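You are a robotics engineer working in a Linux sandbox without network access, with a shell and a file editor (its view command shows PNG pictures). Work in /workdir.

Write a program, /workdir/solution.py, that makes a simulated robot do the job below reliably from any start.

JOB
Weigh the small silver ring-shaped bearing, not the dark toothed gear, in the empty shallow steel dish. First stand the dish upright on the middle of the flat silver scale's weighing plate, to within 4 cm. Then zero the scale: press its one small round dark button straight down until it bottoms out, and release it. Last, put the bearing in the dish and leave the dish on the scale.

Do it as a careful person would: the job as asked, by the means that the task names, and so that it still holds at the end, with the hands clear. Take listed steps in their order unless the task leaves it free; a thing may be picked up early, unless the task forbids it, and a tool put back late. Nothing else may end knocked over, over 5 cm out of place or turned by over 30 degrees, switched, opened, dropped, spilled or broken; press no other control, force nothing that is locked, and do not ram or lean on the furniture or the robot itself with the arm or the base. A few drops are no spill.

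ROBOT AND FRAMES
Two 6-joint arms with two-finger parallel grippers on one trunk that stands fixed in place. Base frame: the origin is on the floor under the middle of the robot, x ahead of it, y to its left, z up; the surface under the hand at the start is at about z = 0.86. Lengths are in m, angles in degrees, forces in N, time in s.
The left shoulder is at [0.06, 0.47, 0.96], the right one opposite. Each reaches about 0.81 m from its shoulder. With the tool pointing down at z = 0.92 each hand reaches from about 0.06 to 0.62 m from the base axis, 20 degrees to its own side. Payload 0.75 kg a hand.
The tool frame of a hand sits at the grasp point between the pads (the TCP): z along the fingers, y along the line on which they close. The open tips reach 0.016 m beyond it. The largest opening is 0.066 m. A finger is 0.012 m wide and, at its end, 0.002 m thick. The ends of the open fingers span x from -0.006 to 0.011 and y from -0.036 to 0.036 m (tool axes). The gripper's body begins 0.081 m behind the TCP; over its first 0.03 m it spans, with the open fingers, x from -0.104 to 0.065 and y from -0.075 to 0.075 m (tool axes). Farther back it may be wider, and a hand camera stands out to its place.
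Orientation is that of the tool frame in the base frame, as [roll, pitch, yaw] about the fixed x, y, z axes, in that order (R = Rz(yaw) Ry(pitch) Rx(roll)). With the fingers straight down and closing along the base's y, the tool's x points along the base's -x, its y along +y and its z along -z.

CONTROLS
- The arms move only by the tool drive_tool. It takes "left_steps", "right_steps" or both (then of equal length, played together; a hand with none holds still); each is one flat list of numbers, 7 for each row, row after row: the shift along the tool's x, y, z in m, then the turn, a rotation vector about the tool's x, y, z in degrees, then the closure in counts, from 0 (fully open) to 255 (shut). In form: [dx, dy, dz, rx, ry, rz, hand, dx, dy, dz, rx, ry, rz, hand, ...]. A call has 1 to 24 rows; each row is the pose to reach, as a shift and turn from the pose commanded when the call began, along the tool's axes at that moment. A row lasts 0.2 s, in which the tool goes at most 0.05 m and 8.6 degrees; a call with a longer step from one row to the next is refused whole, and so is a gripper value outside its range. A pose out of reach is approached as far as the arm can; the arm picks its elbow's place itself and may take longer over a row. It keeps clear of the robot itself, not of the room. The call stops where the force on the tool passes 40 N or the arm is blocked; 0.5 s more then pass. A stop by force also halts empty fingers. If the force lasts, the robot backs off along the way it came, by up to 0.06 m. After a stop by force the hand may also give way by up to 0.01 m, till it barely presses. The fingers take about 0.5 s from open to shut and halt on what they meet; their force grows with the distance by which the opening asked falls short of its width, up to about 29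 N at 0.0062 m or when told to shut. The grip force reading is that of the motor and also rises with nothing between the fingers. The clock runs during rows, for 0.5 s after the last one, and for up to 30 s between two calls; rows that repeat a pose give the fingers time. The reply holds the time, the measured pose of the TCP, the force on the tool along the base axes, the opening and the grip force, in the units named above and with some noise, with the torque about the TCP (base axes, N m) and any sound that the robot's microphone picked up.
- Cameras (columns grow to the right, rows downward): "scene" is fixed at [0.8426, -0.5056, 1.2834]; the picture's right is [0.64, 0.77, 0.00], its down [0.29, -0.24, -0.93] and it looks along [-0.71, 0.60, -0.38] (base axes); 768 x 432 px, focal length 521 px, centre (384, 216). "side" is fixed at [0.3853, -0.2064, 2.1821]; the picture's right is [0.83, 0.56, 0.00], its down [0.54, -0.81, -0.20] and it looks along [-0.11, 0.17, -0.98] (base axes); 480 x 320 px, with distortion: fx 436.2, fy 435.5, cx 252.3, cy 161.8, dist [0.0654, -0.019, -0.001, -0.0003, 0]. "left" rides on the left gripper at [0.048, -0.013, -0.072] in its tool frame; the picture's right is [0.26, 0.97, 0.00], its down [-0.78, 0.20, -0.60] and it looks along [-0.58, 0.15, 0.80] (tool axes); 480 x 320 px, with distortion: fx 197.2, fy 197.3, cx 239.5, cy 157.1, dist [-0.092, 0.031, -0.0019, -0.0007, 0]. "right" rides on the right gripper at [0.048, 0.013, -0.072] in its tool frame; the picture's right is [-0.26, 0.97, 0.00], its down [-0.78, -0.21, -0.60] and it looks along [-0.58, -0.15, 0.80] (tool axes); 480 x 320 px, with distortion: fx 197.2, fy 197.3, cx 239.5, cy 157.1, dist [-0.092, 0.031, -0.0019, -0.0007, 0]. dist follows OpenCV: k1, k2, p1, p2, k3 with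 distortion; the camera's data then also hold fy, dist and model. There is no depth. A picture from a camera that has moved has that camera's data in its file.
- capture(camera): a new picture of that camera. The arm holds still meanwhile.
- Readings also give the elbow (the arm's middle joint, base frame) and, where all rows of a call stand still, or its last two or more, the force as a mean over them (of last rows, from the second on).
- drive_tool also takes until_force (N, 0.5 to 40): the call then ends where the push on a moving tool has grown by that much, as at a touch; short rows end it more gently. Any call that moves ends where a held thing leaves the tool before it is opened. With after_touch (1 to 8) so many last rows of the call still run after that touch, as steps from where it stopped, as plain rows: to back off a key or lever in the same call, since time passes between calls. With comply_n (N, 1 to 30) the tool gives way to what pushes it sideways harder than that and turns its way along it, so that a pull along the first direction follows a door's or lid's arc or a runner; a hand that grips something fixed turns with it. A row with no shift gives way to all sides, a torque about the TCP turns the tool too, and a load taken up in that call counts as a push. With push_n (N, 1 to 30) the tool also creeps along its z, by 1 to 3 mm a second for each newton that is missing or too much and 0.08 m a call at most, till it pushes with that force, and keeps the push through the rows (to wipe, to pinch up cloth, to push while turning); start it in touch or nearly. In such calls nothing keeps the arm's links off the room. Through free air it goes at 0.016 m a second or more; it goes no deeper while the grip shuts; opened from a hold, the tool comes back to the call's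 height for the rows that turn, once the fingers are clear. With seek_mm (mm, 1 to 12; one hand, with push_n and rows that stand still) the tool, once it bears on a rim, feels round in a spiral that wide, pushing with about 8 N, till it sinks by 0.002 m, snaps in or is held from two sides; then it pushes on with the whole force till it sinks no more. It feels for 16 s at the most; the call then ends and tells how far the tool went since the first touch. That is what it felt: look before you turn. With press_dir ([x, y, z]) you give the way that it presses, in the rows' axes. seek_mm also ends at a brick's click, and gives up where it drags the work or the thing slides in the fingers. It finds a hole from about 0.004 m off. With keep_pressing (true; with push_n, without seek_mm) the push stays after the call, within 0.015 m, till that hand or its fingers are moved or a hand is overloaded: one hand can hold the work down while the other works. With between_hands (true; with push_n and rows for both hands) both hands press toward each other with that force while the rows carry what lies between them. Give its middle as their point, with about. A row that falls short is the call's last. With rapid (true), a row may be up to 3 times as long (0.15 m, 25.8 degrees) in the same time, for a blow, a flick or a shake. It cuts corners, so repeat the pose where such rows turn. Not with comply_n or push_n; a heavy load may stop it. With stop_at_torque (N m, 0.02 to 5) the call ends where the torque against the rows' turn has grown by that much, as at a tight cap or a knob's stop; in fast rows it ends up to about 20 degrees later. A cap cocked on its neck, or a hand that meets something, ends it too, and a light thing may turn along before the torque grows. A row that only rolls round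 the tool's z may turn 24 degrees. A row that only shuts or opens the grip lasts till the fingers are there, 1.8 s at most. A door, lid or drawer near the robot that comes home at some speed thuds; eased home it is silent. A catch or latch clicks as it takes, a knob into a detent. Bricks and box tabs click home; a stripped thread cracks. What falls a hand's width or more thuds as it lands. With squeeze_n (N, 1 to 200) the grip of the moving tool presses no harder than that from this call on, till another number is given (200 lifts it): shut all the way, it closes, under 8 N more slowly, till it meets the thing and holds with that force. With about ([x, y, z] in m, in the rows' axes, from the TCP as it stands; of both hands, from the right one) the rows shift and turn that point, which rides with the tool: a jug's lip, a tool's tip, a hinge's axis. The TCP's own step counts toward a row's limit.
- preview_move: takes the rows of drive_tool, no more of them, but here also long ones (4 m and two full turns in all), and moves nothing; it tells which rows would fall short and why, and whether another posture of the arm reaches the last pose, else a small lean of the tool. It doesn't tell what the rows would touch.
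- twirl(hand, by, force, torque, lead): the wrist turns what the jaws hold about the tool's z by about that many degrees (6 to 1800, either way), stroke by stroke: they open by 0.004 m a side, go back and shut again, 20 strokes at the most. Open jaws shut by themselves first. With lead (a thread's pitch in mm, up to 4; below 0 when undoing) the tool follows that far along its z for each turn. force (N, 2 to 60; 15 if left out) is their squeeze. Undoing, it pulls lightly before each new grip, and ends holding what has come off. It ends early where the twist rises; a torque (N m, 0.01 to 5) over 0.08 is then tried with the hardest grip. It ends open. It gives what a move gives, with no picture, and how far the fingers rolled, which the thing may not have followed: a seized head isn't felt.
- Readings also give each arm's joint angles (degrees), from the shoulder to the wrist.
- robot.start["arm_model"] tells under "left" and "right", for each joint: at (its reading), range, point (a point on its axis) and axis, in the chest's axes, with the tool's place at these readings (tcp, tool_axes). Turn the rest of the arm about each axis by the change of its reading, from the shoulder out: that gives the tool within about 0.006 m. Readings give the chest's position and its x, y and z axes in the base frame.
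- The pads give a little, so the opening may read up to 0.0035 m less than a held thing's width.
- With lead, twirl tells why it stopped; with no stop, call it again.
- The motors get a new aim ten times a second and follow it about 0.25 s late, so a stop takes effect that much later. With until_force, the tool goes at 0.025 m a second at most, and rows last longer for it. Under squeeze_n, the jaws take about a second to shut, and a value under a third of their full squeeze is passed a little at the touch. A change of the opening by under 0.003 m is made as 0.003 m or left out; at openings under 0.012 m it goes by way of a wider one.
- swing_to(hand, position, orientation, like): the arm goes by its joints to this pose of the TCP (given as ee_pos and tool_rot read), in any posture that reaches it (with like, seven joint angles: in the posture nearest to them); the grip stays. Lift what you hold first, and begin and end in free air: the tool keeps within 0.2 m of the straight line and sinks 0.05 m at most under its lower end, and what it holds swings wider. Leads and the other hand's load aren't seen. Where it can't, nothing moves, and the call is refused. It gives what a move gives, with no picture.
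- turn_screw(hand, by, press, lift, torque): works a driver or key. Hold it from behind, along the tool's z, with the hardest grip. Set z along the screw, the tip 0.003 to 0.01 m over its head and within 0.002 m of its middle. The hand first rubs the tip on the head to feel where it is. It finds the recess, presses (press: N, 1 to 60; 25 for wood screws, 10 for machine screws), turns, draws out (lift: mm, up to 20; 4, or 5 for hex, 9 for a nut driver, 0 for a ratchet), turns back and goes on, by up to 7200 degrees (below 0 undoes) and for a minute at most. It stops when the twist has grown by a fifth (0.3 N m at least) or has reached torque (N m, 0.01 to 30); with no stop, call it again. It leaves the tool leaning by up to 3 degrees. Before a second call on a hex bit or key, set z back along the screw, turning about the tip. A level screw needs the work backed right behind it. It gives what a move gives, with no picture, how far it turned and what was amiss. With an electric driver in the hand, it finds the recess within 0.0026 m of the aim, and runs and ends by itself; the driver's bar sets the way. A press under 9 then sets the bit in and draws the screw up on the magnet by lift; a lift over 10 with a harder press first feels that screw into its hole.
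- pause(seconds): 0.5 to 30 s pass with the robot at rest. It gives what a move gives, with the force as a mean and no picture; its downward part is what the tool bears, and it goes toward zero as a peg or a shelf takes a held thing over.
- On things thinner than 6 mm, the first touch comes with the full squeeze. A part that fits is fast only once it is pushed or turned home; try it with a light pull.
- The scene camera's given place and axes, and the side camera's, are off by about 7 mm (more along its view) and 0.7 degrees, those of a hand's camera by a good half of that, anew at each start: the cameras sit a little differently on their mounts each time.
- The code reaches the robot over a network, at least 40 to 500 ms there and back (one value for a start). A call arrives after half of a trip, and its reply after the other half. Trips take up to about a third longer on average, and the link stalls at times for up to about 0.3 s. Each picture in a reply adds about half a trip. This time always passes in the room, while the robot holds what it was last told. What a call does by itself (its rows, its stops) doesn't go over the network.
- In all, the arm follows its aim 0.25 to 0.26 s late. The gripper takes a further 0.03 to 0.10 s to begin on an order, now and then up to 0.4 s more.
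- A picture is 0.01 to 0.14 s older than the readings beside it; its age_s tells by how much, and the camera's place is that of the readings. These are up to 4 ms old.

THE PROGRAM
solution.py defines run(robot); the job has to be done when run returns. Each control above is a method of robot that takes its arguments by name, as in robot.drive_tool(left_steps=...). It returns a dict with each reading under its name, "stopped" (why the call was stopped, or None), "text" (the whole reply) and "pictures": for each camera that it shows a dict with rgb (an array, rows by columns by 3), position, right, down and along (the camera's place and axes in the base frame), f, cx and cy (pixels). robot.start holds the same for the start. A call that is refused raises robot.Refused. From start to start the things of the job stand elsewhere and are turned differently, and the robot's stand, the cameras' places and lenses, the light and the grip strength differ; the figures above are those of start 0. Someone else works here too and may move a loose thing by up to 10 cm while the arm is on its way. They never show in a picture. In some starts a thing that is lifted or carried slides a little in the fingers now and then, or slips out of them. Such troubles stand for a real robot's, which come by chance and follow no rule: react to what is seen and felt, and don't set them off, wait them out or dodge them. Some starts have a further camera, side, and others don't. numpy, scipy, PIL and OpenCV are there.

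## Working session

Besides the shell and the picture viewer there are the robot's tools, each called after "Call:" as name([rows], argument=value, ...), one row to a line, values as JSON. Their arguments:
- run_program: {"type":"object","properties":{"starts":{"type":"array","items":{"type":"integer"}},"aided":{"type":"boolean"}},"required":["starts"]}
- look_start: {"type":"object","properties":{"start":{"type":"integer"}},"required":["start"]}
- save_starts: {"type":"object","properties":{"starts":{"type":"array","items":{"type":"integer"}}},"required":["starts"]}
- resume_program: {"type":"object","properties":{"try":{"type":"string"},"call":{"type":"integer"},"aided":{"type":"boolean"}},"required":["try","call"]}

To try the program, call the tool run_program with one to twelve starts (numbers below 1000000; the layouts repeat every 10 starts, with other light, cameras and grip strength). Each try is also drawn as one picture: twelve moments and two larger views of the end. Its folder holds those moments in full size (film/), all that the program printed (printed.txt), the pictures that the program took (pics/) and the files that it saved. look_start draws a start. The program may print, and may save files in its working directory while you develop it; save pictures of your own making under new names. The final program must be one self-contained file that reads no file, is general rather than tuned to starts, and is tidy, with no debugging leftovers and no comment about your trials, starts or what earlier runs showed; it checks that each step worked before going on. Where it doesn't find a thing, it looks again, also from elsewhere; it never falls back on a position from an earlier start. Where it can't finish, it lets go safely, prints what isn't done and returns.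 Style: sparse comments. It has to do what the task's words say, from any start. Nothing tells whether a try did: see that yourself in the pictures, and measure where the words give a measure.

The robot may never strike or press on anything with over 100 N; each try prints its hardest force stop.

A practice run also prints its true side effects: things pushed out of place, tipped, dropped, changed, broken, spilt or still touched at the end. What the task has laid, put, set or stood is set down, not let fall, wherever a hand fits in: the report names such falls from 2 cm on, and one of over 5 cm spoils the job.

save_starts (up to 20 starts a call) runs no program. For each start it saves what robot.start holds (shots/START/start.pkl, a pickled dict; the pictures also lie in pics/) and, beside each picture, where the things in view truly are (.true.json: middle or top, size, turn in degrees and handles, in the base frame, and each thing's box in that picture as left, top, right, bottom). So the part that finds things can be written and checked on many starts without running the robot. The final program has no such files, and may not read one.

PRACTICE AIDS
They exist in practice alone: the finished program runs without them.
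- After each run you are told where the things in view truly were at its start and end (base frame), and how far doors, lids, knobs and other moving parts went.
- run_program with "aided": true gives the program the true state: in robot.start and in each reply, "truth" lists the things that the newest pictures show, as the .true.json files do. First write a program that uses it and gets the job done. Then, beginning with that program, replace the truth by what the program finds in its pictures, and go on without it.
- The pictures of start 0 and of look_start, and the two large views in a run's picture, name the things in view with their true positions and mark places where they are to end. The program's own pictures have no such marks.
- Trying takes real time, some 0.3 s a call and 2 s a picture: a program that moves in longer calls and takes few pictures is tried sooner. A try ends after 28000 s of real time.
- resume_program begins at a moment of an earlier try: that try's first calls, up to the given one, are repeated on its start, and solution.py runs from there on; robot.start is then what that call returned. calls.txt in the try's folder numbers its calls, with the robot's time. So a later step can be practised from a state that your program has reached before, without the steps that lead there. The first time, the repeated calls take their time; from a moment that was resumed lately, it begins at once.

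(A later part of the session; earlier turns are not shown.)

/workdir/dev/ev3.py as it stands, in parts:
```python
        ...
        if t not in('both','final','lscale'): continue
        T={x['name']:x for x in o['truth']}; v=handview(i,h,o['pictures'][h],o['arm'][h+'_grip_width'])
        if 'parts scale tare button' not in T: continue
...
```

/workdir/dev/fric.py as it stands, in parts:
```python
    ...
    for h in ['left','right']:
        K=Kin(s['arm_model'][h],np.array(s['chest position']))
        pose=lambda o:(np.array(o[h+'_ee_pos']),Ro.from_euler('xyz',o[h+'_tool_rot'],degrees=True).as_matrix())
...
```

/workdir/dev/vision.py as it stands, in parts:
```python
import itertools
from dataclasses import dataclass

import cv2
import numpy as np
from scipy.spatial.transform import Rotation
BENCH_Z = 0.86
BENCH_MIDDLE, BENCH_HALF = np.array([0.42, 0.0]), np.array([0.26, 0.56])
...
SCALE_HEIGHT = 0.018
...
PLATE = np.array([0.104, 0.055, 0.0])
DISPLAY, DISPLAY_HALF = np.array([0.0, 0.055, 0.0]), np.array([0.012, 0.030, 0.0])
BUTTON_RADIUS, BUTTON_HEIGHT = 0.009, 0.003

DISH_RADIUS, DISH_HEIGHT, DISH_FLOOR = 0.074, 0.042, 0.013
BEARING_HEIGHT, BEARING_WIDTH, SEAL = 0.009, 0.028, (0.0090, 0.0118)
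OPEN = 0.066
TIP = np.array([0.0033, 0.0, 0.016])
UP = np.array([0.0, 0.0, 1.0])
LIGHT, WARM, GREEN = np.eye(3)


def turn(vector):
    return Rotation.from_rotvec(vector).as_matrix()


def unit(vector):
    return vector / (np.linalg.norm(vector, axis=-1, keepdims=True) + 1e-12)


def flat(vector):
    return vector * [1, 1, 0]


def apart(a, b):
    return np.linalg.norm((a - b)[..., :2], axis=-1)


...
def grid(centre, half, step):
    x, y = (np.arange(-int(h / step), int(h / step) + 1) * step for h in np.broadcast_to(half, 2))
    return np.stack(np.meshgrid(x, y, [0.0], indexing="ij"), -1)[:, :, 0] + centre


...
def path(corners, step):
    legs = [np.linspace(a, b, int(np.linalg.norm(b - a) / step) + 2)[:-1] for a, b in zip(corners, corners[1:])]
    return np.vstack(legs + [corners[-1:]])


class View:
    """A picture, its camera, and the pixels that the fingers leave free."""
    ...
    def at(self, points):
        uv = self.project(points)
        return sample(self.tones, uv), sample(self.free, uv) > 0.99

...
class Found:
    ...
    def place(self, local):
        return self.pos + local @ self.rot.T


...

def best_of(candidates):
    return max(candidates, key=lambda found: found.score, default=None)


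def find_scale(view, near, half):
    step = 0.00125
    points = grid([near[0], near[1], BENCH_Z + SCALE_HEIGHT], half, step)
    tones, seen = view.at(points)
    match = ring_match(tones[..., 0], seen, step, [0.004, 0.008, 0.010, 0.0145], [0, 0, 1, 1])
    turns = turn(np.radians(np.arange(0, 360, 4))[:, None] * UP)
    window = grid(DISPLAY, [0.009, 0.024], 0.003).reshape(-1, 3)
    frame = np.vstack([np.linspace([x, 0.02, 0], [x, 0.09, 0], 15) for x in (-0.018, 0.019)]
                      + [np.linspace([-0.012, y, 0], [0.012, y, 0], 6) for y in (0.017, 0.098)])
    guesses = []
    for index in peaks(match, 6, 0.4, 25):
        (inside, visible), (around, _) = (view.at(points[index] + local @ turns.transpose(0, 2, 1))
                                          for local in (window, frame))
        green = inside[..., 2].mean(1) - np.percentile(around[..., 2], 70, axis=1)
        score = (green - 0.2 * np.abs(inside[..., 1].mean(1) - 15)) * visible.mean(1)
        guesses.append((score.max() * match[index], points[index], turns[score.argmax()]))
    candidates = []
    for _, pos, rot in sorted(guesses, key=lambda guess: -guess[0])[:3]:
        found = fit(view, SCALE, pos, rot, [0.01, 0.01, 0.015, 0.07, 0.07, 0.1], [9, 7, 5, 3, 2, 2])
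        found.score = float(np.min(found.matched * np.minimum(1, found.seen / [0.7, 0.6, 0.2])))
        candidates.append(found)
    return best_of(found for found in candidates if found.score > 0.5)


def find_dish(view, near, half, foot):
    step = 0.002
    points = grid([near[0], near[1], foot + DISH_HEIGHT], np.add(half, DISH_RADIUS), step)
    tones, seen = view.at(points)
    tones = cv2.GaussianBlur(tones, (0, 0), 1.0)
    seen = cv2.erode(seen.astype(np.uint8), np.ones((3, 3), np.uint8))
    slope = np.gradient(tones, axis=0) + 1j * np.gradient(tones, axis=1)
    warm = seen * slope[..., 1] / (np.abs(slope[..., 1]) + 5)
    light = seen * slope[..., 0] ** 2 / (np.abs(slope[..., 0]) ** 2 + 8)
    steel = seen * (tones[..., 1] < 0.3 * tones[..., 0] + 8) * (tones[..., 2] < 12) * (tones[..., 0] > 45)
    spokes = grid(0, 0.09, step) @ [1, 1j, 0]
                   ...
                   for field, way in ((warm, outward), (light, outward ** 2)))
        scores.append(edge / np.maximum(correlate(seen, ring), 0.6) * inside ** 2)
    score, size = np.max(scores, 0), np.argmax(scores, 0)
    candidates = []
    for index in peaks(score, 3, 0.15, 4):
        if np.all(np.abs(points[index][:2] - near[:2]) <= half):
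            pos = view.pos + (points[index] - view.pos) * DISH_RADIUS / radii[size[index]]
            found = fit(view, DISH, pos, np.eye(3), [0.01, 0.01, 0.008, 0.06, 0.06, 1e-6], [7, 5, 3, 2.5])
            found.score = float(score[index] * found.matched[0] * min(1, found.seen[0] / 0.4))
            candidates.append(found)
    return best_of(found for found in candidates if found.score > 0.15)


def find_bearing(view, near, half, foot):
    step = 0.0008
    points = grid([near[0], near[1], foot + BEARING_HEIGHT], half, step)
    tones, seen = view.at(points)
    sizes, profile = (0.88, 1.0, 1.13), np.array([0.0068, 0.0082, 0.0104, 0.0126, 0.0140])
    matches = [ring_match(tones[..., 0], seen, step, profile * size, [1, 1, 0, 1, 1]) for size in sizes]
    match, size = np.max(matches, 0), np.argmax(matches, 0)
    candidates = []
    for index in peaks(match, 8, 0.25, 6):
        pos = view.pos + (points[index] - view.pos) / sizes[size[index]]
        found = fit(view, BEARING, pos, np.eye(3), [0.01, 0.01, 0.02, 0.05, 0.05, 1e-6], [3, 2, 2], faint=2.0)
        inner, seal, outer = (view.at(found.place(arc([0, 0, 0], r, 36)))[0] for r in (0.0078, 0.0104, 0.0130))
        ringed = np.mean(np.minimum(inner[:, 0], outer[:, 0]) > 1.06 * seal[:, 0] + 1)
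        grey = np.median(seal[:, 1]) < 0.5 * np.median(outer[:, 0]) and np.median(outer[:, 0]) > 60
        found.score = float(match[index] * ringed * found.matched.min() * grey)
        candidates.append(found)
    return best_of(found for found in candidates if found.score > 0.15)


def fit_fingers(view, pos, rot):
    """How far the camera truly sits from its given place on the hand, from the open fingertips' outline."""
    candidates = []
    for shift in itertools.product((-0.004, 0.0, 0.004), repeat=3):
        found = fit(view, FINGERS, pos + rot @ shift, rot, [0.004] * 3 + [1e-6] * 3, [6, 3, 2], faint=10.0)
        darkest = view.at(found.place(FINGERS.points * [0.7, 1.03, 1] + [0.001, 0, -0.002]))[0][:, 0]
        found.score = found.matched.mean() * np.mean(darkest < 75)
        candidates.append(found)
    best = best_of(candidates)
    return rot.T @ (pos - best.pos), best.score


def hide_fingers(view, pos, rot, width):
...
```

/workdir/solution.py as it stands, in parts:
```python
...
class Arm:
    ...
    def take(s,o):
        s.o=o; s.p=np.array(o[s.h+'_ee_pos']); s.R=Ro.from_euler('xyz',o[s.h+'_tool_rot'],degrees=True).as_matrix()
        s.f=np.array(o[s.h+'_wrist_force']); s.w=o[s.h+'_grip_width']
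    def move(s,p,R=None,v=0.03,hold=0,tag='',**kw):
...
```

View /workdir/dev/v.png

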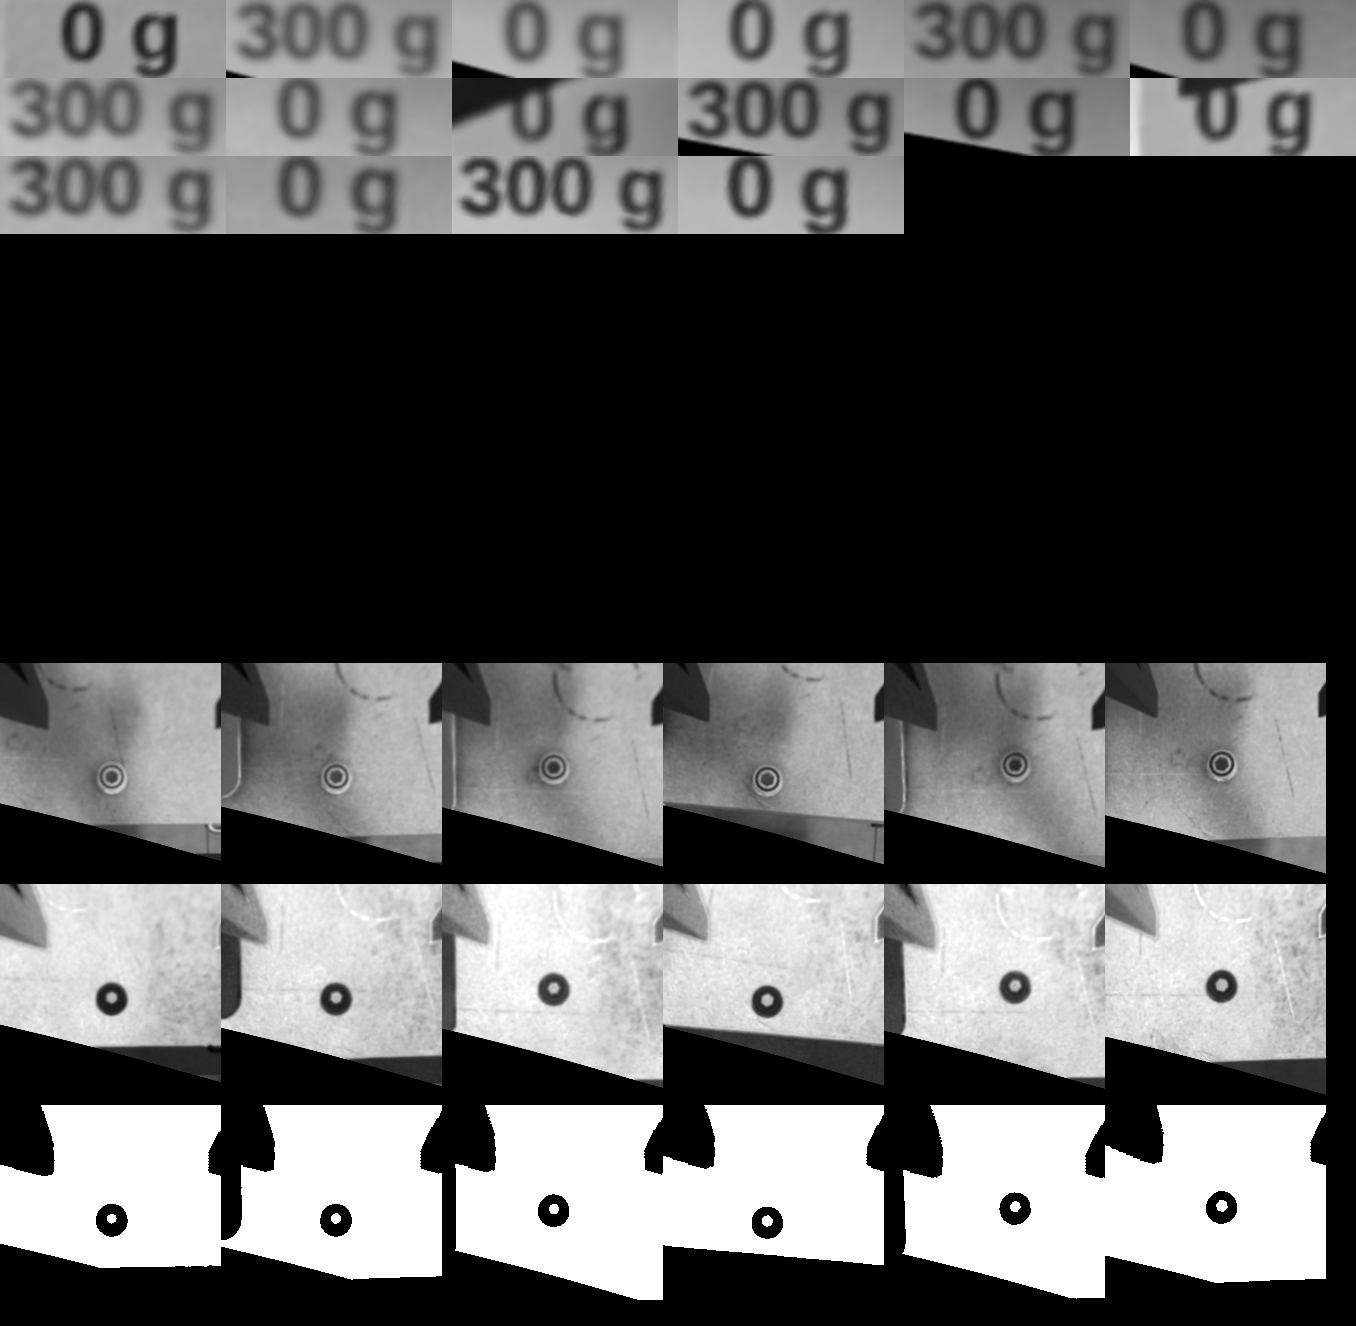

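```bash
cd /workdir; cp solution.py dev/collect.py; cp dev/vision.py dev/vision_old.py
python - <<'E'
import re
s=open('dev/vision.py').read()
s=s.replace('''def find_scale(view, near, half):
    step = 0.00125
    points = grid([near[0], near[1], BENCH_Z + SCALE_HEIGHT], half, step)''','''def find_scale(view, near, half):
    step = 0.00125
    points = grid(near, half, step)''')
s=s.replace('''        found.score = float(np.min(found.matched * np.minimum(1, found.seen / [0.7, 0.6, 0.2])))
        candidates.append(found)
    return best_of(found for found in candidates if found.score > 0.5)''','''        found.score = np.min(found.matched / [1, 1, 0.75] * np.minimum(1, found.seen / [0.7, 0.6, 0.2]))
        candidates.append(found)
    return best_of(candidates, 0.5)''')
s=s.replace('''def find_dish(view, near, half, foot):
    step = 0.002
    points = grid([near[0], near[1], foot + DISH_HEIGHT], np.add(half, DISH_RADIUS), step)''','''def find_dish(view, near, half):
    step = 0.002
    points = grid(near, np.add(half, DISH_RADIUS), step)''')
s=s.replace('''            found.score = float(score[index] * found.matched[0] * min(1, found.seen[0] / 0.4))
            candidates.append(found)
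    return best_of(found for found in candidates if found.score > 0.15)''','''            found.score = score[index] * found.matched[0] * min(1, found.seen[0] / 0.4)
            candidates.append(found)
    return best_of(candidates, 0.35)''')
s=s.replace('''def find_bearing(view, near, half, foot):
    step = 0.0008
    points = grid([near[0], near[1], foot + BEARING_HEIGHT], half, step)''','''def find_bearing(view, near, half):
    step = 0.0008
    points = grid(near, half, step)''')
s=s.replace('''        found.score = float(match[index] * ringed * found.matched.min() * grey)
        candidates.append(found)
    return best_of(found for found in candidates if found.score > 0.15)''','''        found.score = match[index] * ringed * found.matched.min() * grey
        candidates.append(found)
    return best_of(candidates, 0.2)


def count_digits(view, scale):
    """The number of digits on the display, from the length of its text; 0 if it cannot be read."""
    step = 0.0005
    tones, seen = view.at(scale.place(grid(DISPLAY, [0.008, 0.027], step)))
    light = tones[..., 0]
    ink = 1 - np.percentile(light, 10, axis=0) / (np.percentile(light, 85) + 1)
    if not seen.all() or ink.max() < 0.2:
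        return 0
    return max(0, round(np.ptp(np.flatnonzero(ink > 0.5 * ink.max())) * step / DIGIT_WIDTH) - 2)''')
s=s.replace('''def best_of(candidates):
    return max(candidates, key=lambda found: found.score, default=None)''','''def best_of(candidates, least=0.0):
    return max((found for found in candidates if found and found.score > least), key=attrgetter("score"), default=None)''')
s=s.replace('''    best = best_of(candidates)
    return rot.T @ (pos - best.pos), best.score''','''    best = best_of(candidates, 0.5)
    return (rot.T @ (pos - best.pos), best.score) if best else (np.zeros(3), 0.0)''')
s=s.replace('from dataclasses import dataclass\n','from dataclasses import dataclass\nfrom operator import attrgetter\nfrom typing import Callable\n')
s=s.replace('BUTTON_RADIUS, BUTTON_HEIGHT = 0.009, 0.003\n','DIGIT_WIDTH = 0.0099\nBUTTON_RADIUS, BUTTON_HEIGHT = 0.009, 0.003\n')
s=s.replace('''TIP = np.array([0.0033, 0.0, 0.016])
''','''TIP = np.array([0.0033, 0.0, 0.016])
WRIST_TO_TIP, REACH = 0.216, 0.585
TRAVEL_Z = BENCH_Z + 0.11
''')
open('dev/vision.py','w').write(s)
E
cat > dev/control.py <<'E'
class Setback(Exception):
    """A step did not work; the job goes on from a fresh look."""


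class NotFound(Exception):
    pass


def pointing(yaw, lean=np.zeros(3)):
    """Tool axes with the fingers down and turned by yaw, then the wrist tipped toward lean by its length in rad."""
    return turn(np.cross(UP, lean)) @ turn(yaw * UP) @ np.diag([-1.0, 1.0, -1.0])


def heading(vector):
    return np.arctan2(vector[1], vector[0])


class Hand:
    """An arm, steered by the point between its fingertips. Its read axes are corrected by the tilt that it has seen."""

    def __init__(self, robot, side):
        self.robot, self.side = robot, side
        start = robot.start
        joint = np.array(start["arm_model"][side]["point"][1])
        self.shoulder = start["chest position"] + joint @ start["chest axes"]
        self.home = np.array([self.shoulder[0] + 0.2, 0.68 * self.shoulder[1], BENCH_Z + 0.22])
        self.tilt, self.opening, self.held, self.origin = np.eye(3), OPEN, 0.0, None
        self.read(start)
        self.command = self.axes
        view = View(start["pictures"][side])
        self.camera_pos, self.camera_rot = (view.pos - self.tcp) @ self.axes, self.axes.T @ view.rot
        self.camera_shift, self.camera_score = np.zeros(3), 0.0

    @property
    def rot(self):
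        return self.tilt @ self.axes

    @property
    def tip(self):
        return self.tcp + self.rot @ TIP

    def read(self, reply):
        self.tcp = np.array(reply[self.side + "_ee_pos"])
        self.axes = Rotation.from_euler("xyz", reply[self.side + "_tool_rot"], degrees=True).as_matrix()
        self.width = reply[self.side + "_grip_width"]

    def view(self, picture):
        view = View(picture)
        self.axes = view.rot @ self.camera_rot.T
        self.tcp = view.pos - self.axes @ self.camera_pos
        if self.camera_score < 0.8 and self.width > OPEN - 0.001:
            shift, score = fit_fingers(view, self.tcp, self.axes)
            if score > self.camera_score:
                self.camera_shift, self.camera_score = shift, score
        view.pos, view.rot = self.tcp + self.rot @ (self.camera_pos + self.camera_shift), self.tilt @ view.rot
        hide_fingers(view, self.tcp, self.rot, self.width)
        return view

    def look(self):
        return self.view(self.robot.capture(camera=self.side)["pictures"][self.side])

    def level(self, view, found):
        """Learns the hand's tilt from a thing that lies level, and turns the view and the thing to match."""
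        correction = turn(np.cross(found.rot[:, 2], UP))
        if (correction @ self.tilt)[2, 2] > np.cos(np.radians(9)):
            self.tilt = correction @ self.tilt
            for thing in (view, found):
                thing.pos, thing.rot = self.tcp + correction @ (thing.pos - self.tcp), correction @ thing.rot

    def inward(self, point):
        return unit(flat(self.shoulder - point))

    def stretch(self, tip, rot):
        return np.linalg.norm(tip - WRIST_TO_TIP * self.tilt.T @ rot[:, 2] - self.shoulder)

    def over(self, point, distance, yaw):
        """The pose that aims the fingers at point from that far, leaning only as much as the reach demands."""
        for lean in np.radians(np.arange(0, 46, 2)):
            rot = pointing(yaw, lean * self.inward(point))
            if self.stretch(point - distance * rot[:, 2], rot) < REACH:
                break
        return point - distance * rot[:, 2], rot

    def drive(self, shift=np.zeros(3), spin=np.zeros(3), pace=0.035, rest=1, **options):
        """Shifts the commanded pose and turns it by a rotation vector, both given in base axes."""
        count = max(1, int(np.ceil(max(np.linalg.norm(shift) / pace, np.linalg.norm(spin) / 0.12))))
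        shares = np.minimum(np.arange(1, min(count + rest, 24) + 1) / count, 1)
        steps = np.outer(shares, np.r_[shift @ self.command, np.degrees(spin @ self.command)])
        rows = np.c_[steps, np.full(len(steps), 255 * (1 - self.opening / OPEN))]
        reply = self.robot.drive_tool(**{self.side + "_steps": rows.ravel().tolist()}, **options)
        self.read(reply)
        self.command = turn(shares[-1] * spin) @ self.command
        if reply["stopped"] or Rotation.from_matrix(self.command.T @ self.axes).magnitude() > 0.08:
            self.command = self.axes
        if self.width < 0.4 * self.held:
            self.held = 0.0
            raise Setback(f"the {self.side} hand lost its load")
        if reply["stopped"]:
            raise Setback(f"the {self.side} arm was stopped: {reply['stopped']}")
        return reply

    def spin_to(self, rot):
        return Rotation.from_matrix(self.tilt.T @ rot @ self.axes.T).as_rotvec()

    def move(self, tip, rot, within=0.015, pace=0.035):
        for _ in range(4):
            self.drive(tip - rot @ TIP - self.tcp, self.spin_to(rot), pace)
            miss = np.linalg.norm(tip - self.tip)
            if miss < within:
                return
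        if miss > 0.03:
            raise Setback(f"the {self.side} hand did not get to its place")

    def travel(self, tip, rot, within=0.015):
        if apart(tip, self.tip) > 0.04 and self.tip[2] < TRAVEL_Z - 0.02:
            self.move(*self.over(flat(self.tip) + TRAVEL_Z * UP, 0, heading(-self.rot[:, 0])), within=0.025)
        if apart(tip, self.tip) > 0.04 and tip[2] < TRAVEL_Z - 0.02:
            self.move(tip + (TRAVEL_Z - tip[2]) * UP, rot, within=0.025)
        self.move(tip, rot, within)

    def carry(self, tip, rot):
        for stop in path(np.array([self.tip, tip]), 0.07)[1:-1]:
            self.move(stop, rot, within=0.025, pace=0.02)
        self.move(tip, rot, within=0.005, pace=0.02)

    def lower(self, goal, rot, beyond, way=-UP):
        """Creeps toward goal and that far beyond it; true if the soft arm stopped following, as it does at a touch."""
        start, lag, slack = self.tip, 0.0, 0.016
        while (left := (goal - self.tip) @ way) > 0.002 - beyond:
            before, step = self.tip, min(np.clip(left - 0.008, 0.004, 0.010), left + beyond + 0.001)
            self.drive(step * way + 0.7 * (goal - before - left * way), 0.5 * self.spin_to(rot))
            lag = max(0.0, lag + 0.65 * step - (self.tip - before) @ way)
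            if slack and (self.tip - start) @ way > 0.004:
                lag = slack = 0.0
            if lag > slack + max(0.0025, 0.7 * step):
                self.drive(-lag * way)
                return True
        return False

    def open_to(self, opening):
        self.opening, self.held = opening, 0.0
        self.drive(rest=3)

    def grasp(self, name, least, most):
        self.open_to(0.0)
        if not least < self.width < most:
            raise Setback(f"the fingers missed the {name}")
        self.held, self.origin = self.width, (self.tip, self.rot)

    def release(self):
        self.open_to(min(OPEN, max(0.046, self.width + 0.016)))
        self.move(self.tip - 0.05 * self.rot[:, 2], self.rot, within=0.025, pace=0.015)

    def let_go(self):
        """Sets a load down where it was taken, and gets the open hand out of the way."""
        if self.held:
            tip, rot = self.origin
            if apart(tip, self.tip) > 0.02:
                self.carry(flat(tip) + max(self.tip[2], tip[2] + 0.03) * UP, rot)
            self.lower(tip, rot, 0.015)
        if self.opening < OPEN and self.tip[2] < TRAVEL_Z - 0.02:
            self.release()
        if self.opening < OPEN:
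            self.open_to(OPEN)

    def park(self):
        if np.linalg.norm(self.tip - self.home) > 0.04:
            self.travel(self.home, pointing(0), within=0.03)


@dataclass(frozen=True)
class Kind:
    name: str
    find: Callable
    height: float
    distance: float
    focus: tuple = (0.0, 0.0, 0.0)

    def anywhere(self, view):
        return self.find(view, np.r_[BENCH_MIDDLE, BENCH_Z + self.height], BENCH_HALF)


THE_SCALE = Kind("scale", find_scale, SCALE_HEIGHT, 0.185, (0.02, 0.045, 0.0))
THE_DISH = Kind("dish", find_dish, DISH_HEIGHT, 0.14)
THE_BEARING = Kind("bearing", find_bearing, BEARING_HEIGHT, 0.13)


def yaw_for(found):
    return np.clip(heading(found.rot[:, 0]), -1.4, 1.4)


def wall_grip(hand, rim, side, lean):
    """The pose that pinches the flared wall of a dish with that rim centre, on the given side of it."""
    rot = pointing(heading(side) % np.pi - np.pi / 2, lean * side)
    return rim + GRIP_RADIUS * side - GRIP_DEPTH * UP, rot


def clear_yaw(view, bearing, dish, scale):
    """The turn of the hand at which both fingers come down on bare bench, away from the dish and the button."""
    yaws = np.radians(np.arange(-90, 91, 10))
    zones = np.vstack([grid([0, side * 0.031, -BEARING_HEIGHT], [0.010, 0.012], 0.002) for side in (-1, 1)])
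    spots = bearing.pos + zones.reshape(-1, 3) @ turn(yaws[:, None] * UP).transpose(0, 2, 1)
    tones, seen = view.at(spots)
    wood = tones[..., 1] / (tones[..., 0] + 25) > 0.45
    taken = np.where(seen, ~wood, 0.3) + (apart(spots, dish.pos) < DISH_RADIUS + 0.015) + (apart(spots, scale.pos) < 0.02)
    return yaws[np.argmin(taken.mean(1) + 0.02 * np.abs(yaws))]


class Job:
    def __init__(self, robot):
        self.robot = robot
        self.todo = "stand the dish on the scale, zero the scale, put the bearing in the dish"
        self.hands = [Hand(robot, side) for side in ("left", "right")]
        pictures = robot.start["pictures"]
        self.cameras = [name for name in ("scene", "side") if name in pictures]
        views = [View(pictures[name]) for name in self.cameras] + [h.view(pictures[h.side]) for h in self.hands]
        self.last = {kind: best_of(map(kind.anywhere, views)) for kind in (THE_SCALE, THE_DISH, THE_BEARING)}
        self.presses, self.clicked, self.zeroed = 0, False, False

    def nearest(self, point):
        return min(self.hands, key=lambda hand: apart(hand.shoulder, point))

    def look_from(self, hand, point, distance, yaw):
        for other in self.hands:
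            if other is not hand:
                other.park()
        hand.travel(*hand.over(point, distance, yaw), within=0.02)
        return hand.look()

    def guesses(self, kind):
        last = self.last[kind]
        yield last
        for name in self.cameras:
            yield kind.anywhere(View(self.robot.capture(camera=name)["pictures"][name]))
        middle = np.r_[BENCH_MIDDLE - [0.06, 0], BENCH_Z]
        spots = (middle + [x, y, 0] for x in (-0.11, 0, 0.11) for y in (-0.36, -0.12, 0.12, 0.36))
        for spot in sorted(spots, key=lambda spot: apart(spot, last.pos if last else middle)):
            yield kind.anywhere(self.look_from(self.nearest(spot), spot, 0.21, 0))

    def locate(self, kind, hand=None):
        """Finds a thing from straight above: where it was last seen, else where a wider search suggests."""
        for guess in filter(None, self.guesses(kind)):
            for _ in range(3):
                point = guess.place(kind.focus)
                looker = hand or self.nearest(point)
                view = self.look_from(looker, point, kind.distance, yaw_for(guess))
                near = np.r_[guess.pos[:2], np.clip(guess.pos[2] - kind.height, BENCH_Z, BENCH_Z + 0.03) + kind.height]
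                guess = kind.find(view, near, 0.13)
                if guess is None:
                    break
                if apart(guess.place(kind.focus), point) < 0.045:
                    if kind is THE_SCALE:
                        looker.level(view, guess)
                    self.last[kind] = guess
                    return guess, view, looker
        raise NotFound(f"the {kind.name} was not found")

    def confirm(self, kind, hand, slack):
        """Finds a thing again from where the hand is now."""
        near = self.last[kind].pos
        found = kind.find(hand.look(), near, slack + 0.015)
        if found is None or apart(found.pos, near) > slack:
            raise Setback(f"the {kind.name} is not where it was")
        self.last[kind] = found
        return found

    def plan_dish(self, hands, dish, scale):
        """A hand, a side of the dish and a lean with which it can be taken and stood on the plate."""
        rim = scale.place(PLATE + [0.003, 0, DISH_HEIGHT])
        hands = sorted(hands, key=lambda hand: hand.inward(rim) @ (scale.pos - rim))
        for lean, hand in itertools.product(np.radians([17, 21, 25, 30]), hands):
            side = hand.inward(rim)
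            poses = [wall_grip(hand, centre + 0.02 * UP, side, lean) for centre in (dish.pos, rim)]
            if max(hand.stretch(*pose) for pose in poses) < REACH + 0.012:
                return hand, side, lean, rim
        # Neither hand reaches both: stand the dish next to the scale first.
        hand, rim = self.nearest(dish.pos), rim + 0.21 * unit(flat(dish.pos - rim)) - SCALE_HEIGHT * UP
        return hand, hand.inward(rim), np.radians(21), rim

    def place_dish(self, dish, scale):
        hand = self.plan_dish(self.hands, dish, scale)[0]
        scale = self.locate(THE_SCALE, hand)[0]
        dish = self.locate(THE_DISH, hand)[0]
        _, side, lean, rim = self.plan_dish([hand], dish, scale)
        tip, rot = wall_grip(hand, dish.pos, side, lean)
        hand.move(tip - 0.055 * rot[:, 2], rot, within=0.012)
        tip += flat(self.confirm(THE_DISH, hand, 0.025).pos - dish.pos)
        hand.open_to(0.046)
        if hand.lower(tip, rot, 0.0, rot[:, 2]):
            if hand.tip[2] > tip[2] + 0.015:
                raise Setback("the fingers met the dish's rim")
            hand.move(hand.tip - 0.01 * rot[:, 2], rot, within=0.004)
        hand.grasp("dish", 0.0008, 0.015)
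        goal = wall_grip(hand, rim, side, lean)[0] + (hand.tip[2] - tip[2]) * UP
        height = max(BENCH_Z + SCALE_HEIGHT + DISH_HEIGHT - GRIP_DEPTH, hand.tip[2] + 0.018 * (tip[2] < goal[2] - 0.009), goal[2]) + 0.02
        hand.move(flat(hand.tip) + height * UP, rot, within=0.006, pace=0.01)
        try:
            hand.carry(flat(goal) + height * UP, rot)
            if not hand.lower(goal, rot, 0.03):
                raise Setback("the dish found nothing to stand on")
        finally:
            self.last[THE_DISH].pos = hand.tip - GRIP_RADIUS * side + GRIP_DEPTH * UP
        hand.release()

    def press_button(self, hand):
        scale = self.last[THE_SCALE]
        yaw = yaw_for(scale)
        for distance in (0.08, 0.034):
            hand.move(*hand.over(scale.place(BUTTON_HEIGHT * UP), distance, yaw), within=0.012)
            scale = self.confirm(THE_SCALE, hand, 0.02)
        hand.open_to(0.0)
        tip, rot = hand.over(scale.place((BUTTON_HEIGHT + 0.010) * UP), 0, yaw)
        if hand.lower(tip, rot, 0.0):
            raise Setback("the fingers met something above the button")
        reply = hand.drive(rest=15, push_n=8, press_dir=(-UP @ hand.command).tolist())
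        self.presses, self.clicked = self.presses + 1, "click" in reply["text"]
        hand.move(hand.tip + 0.06 * UP, rot, within=0.025, pace=0.015)

    def take_bearing(self, hand, yaw):
        bearing = self.last[THE_BEARING]
        for distance in (0.06, 0.025):
            hand.move(*hand.over(bearing.pos, distance, yaw), within=0.012)
            bearing = self.confirm(THE_BEARING, hand, 0.02)
        hand.open_to(0.046)
        tip, rot = hand.over(bearing.pos - BEARING_HEIGHT * UP, 0, yaw)
        for _ in range(3):
            if not hand.lower(tip, rot, 0.012) or hand.tip[2] > tip[2] + 0.008:
                break
            tip = self.confirm(THE_BEARING, hand, 0.012).pos - BEARING_HEIGHT * UP
            if np.all(np.abs((tip - hand.tip) @ hand.rot[:, :2]) < [0.003, 0.006]):
                return hand.grasp("bearing", BEARING_WIDTH - 0.005, BEARING_WIDTH + 0.004)
            hand.move(tip + 0.018 * UP, rot, within=0.005)
        raise Setback("the fingers did not come down round the bearing")

    def put_bearing(self, hand, yaw):
        dish = self.last[THE_DISH]
        above, rot = hand.over(dish.pos + 0.022 * UP, 0, yaw)
        try:
            hand.move(flat(hand.tip) + above[2] * UP, hand.rot, within=0.008, pace=0.015)
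            hand.carry(above, rot)
            dish = self.confirm(THE_DISH, hand, 0.025)
            floor = flat(dish.pos) + (self.last[THE_SCALE].pos[2] + DISH_FLOOR) * UP
            if not hand.lower(floor, rot, 0.02) or hand.tip[2] > floor[2] + 0.02:
                raise Setback("the bearing did not meet the dish's floor")
        finally:
            self.last[THE_BEARING].pos = hand.tip
        hand.release()

    def advance(self):
        """Looks at how things stand and does the first step that is still missing; true when none is."""
        scale, view, hand = self.locate(THE_SCALE)
        digits, plate = count_digits(view, scale), scale.place(PLATE)
        dish = find_dish(view, plate + DISH_HEIGHT * UP, 0.06) if self.presses or digits != 1 else None
        self.last[THE_DISH] = dish = dish or self.locate(THE_DISH)[0]
        self.zeroed |= self.presses > 0 and (digits == 1 or self.clicked and (digits == 0 or self.presses > 2))
        if apart(dish.pos, plate) > (0.032 if self.zeroed else 0.022) or apart(dish.pos, scale.pos) < 0.102 and not self.zeroed:
            self.todo = "stand the dish on the scale, zero the scale, put the bearing in the dish"
            bearing = self.last[THE_BEARING]
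            if bearing is None or apart(bearing.pos, dish.pos) > 0.06:
                self.presses, self.zeroed = 0, False
            self.place_dish(dish, scale)
        elif not self.zeroed:
            self.todo = "zero the scale, put the bearing in the dish"
            self.press_button(hand)
        else:
            self.todo = "put the bearing in the dish"
            bearing, view, hand = self.locate(THE_BEARING)
            if apart(bearing.pos, dish.pos) < 0.06:
                print("digits", digits)  #DEV
                return True
            yaw = clear_yaw(view, bearing, dish, scale)
            self.take_bearing(hand, yaw)
            self.put_bearing(hand, yaw)
        return False

    def attempt(self, action):
        try:
            return action()
        except (Setback, self.robot.Refused) as trouble:
            print(f"Setback: {trouble}.")
            return False

    def let_go(self):
        for hand in self.hands:
            for _ in range(3):
                if self.attempt(hand.let_go) is None:
                    break


def run(robot):
    job, done = Job(robot), False
    try:
        for _ in range(16):
            done = job.attempt(job.advance)
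            job.let_go()
            if done:
                break
    except NotFound as trouble:
        print(f"Giving up: {trouble}.")
    job.let_go()
    for hand in job.hands:
        job.attempt(hand.park)
    print("Done: the bearing lies in the dish on the zeroed scale." if done else f"Not done: {job.todo}.")
E
sed -i 's/^DISH_RADIUS, DISH_HEIGHT, DISH_FLOOR = .*/&\nGRIP_RADIUS, GRIP_DEPTH = 0.063, 0.023/' dev/vision.py
cat > dev/wrap.py <<'E'
import pickle, sys, traceback, time
np.set_printoptions(precision=4, suppress=True, linewidth=250)
_run = run
_LOG, _OUT = [], open('out.txt', 'w')
def _say(*a): print(*a, file=_OUT, flush=True)
def _where():
    f, names = sys._getframe(2), []
    while f and f.f_code.co_name != '_run' and f.f_code.co_name != 'run':
        if f.f_code.co_name not in ('attempt', 'advance', 'wrapped', '_drive', '<genexpr>'): names.append(f.f_code.co_name)
        f = f.f_back
    return '/'.join(names[::-1])
_drive0 = Hand.drive
class _Spy:
    def __init__(s, robot): s.r = robot; s.start = robot.start; s.Refused = robot.Refused
    def drive_tool(s, **k):
        o = s.r.drive_tool(**k); h = 'left' if 'left_steps' in k else 'right'
        last = np.array(k[h + '_steps'][-7:])
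        extra = [l for l in o['text'].split('\n') if not l.startswith(('left', 'right', 'chest', 'time'))]
        _say(f"{_where():44s}", h[0], 't%.1f' % o['time'], 'cmd', (last[:3] * 1000).round(1), 'p', np.array(o[h + '_ee_pos']), 'f', np.array(o[h + '_wrist_force']), 'w', o[h + '_grip_width'], o['stopped'] or '', extra or '')
        _LOG.append(('move', _where(), h, {a: b for a, b in o.items() if a != 'pictures'})); return o
    def capture(s, camera):
        o = s.r.capture(camera=camera); _LOG.append(('cap', _where(), camera, dict(o)))
        _say(f"{_where():44s}", 'CAPTURE', sum(x[0] == 'cap' for x in _LOG) - 1, camera)
        s.truth = {t['name']: t for t in o.get('truth', [])}; return o
_TRUE = dict(scale=('parts scale tare button', -0.001), dish=('steel parts dish', 0.021), bearing=('flanged bearing', 0.005))
def _watch(name, fn):
    def wrapped(view, near, half):
        f = fn(view, near, half); t = getattr(_SPY, 'truth', {}).get(_TRUE[name][0])
        _LOG.append(('find', name, dict(pos=view.pos, rot=view.rot, free=view.free > 0, near=near, half=half), f and dict(vars(f))))
        _say('    find', name, 'None' if f is None else ('%.2f' % f.score, f.pos, f.matched.round(2), f.seen.round(2), Rotation.from_matrix(f.rot).as_rotvec(degrees=True).round(1)),
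             '' if not (t and f) else ('err', ((f.pos - t['centre'] - _TRUE[name][1] * UP) * 1000).round(1)))
        return f
    return wrapped
find_dish = _watch('dish', find_dish)
THE_SCALE = Kind(**{**vars(THE_SCALE), 'find': _watch('scale', find_scale)})
THE_DISH = Kind(**{**vars(THE_DISH), 'find': find_dish})
THE_BEARING = Kind(**{**vars(THE_BEARING), 'find': _watch('bearing', find_bearing)})
def _tell(fn):
    def wrapped(*a):
        r = fn(*a); _say('    ', fn.__name__, r); return r
    return wrapped
count_digits, clear_yaw, fit_fingers = _tell(count_digits), _tell(clear_yaw), _tell(fit_fingers)
_print = print
def print(*a, **k):
    _print(*a, **k)
    if 'file' not in k: _print('>>>', *a, file=_OUT, flush=True)
def run(robot):
    global _SPY
    _SPY = _Spy(robot)
    try: _run(_SPY)
    finally: pickle.dump(_LOG, open('log.pkl', 'wb'))
E
cat > dev/build.py <<'E'
import sys
src=open('dev/vision.py').read().rstrip()+'\n\n\n'+open('dev/control.py').read()
if 'final' in sys.argv:
    src=''.join(l for l in src.splitlines(True) if '#DEV' not in l)
else:
    src+='\n\n'+open('dev/wrap.py').read()
    for extra in sys.argv[1:]: src+='\n\n'+open(extra).read()
open('solution.py','w').write(src); compile(src,'solution.py','exec')
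E
python dev/build.py; python -c "
import pickle; s=pickle.load(open('shots/0/start.pkl','rb')); print(type(s['chest position']), s['chest axes'])"; python --version
```

```text
<class 'list'> [[1.0, -0.0002, 0.0], [0.0002, 1.0, 0.0], [0.0, 0.0, 1.0]]
Python 3.13.15
```

Call:
run_program(starts=[5], aided=true)

```text
start 5: the program ran to its end; ended at 183 s after 151 calls; force stops 0; side effects: none; picture: runs/005_start5/film.png
truly, at the start (base frame, m): steel parts dish middle [0.345, 0.16, 0.881], turned -44.0 degrees; parts scale pan top [0.388, -0.1, 0.878], turned -90.0 degrees; parts scale tare button middle [0.284, -0.155, 0.879], slid to -0.0 (shut 0.0, open 0.002); flanged bearing middle [0.312, -0.294, 0.864], turned -40.0 degrees; spur gear middle [0.44, -0.28, 0.866], turned -90.0 degrees; parts scale middle [0.37, -0.1, 0.869], turned -90.0 degrees; cap screw middle [0.537, -0.388, 0.864], turned -152.0 degrees; cap screw middle [0.564, -0.365, 0.864], turned -97.0 degrees; cap screw middle [0.57, -0.437, 0.864], turned -42.0 degrees; rubber test mat middle [0.655, -0.103, 0.861], turned -90.0 degrees; gear drawer middle [0.455, -0.06, 0.71], slid to 0.0 (shut 0.0, open 0.4)
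truly, at the end (base frame, m): steel parts dish middle [0.388, -0.127, 0.899], turned -51.0 degrees; parts scale pan top [0.388, -0.1, 0.878], turned -90.0 degrees; parts scale tare button middle [0.284, -0.155, 0.879], slid to -0.0 (shut 0.0, open 0.002); flanged bearing middle [0.39, -0.12, 0.896], turned -34.0 degrees; spur gear middle [0.44, -0.28, 0.866], turned -90.0 degrees; parts scale middle [0.37, -0.1, 0.869], turned -90.0 degrees; cap screw middle [0.537, -0.388, 0.864], turned -152.0 degrees; cap screw middle [0.564, -0.365, 0.864], turned -97.0 degrees; cap screw middle [0.57, -0.437, 0.864], turned -42.0 degrees
truly, parts that move: parts scale tare button slides from 0 (shut) to 2 (open) mm: -0 at the start, -0 to 2 on the way, -0 at the end; gear drawer slides from 0 (shut) to 400 (open) mm: 0 at the start, 0 to 0 on the way, 0 at the end; wheel drawer slides from 0 (shut) to 400 (open) mm: 0 at the start, 0 to 0 on the way, 0 at the end
Setback: the dish is not where it was.
digits 2
Done: the bearing lies in the dish on the zeroed scale.
```

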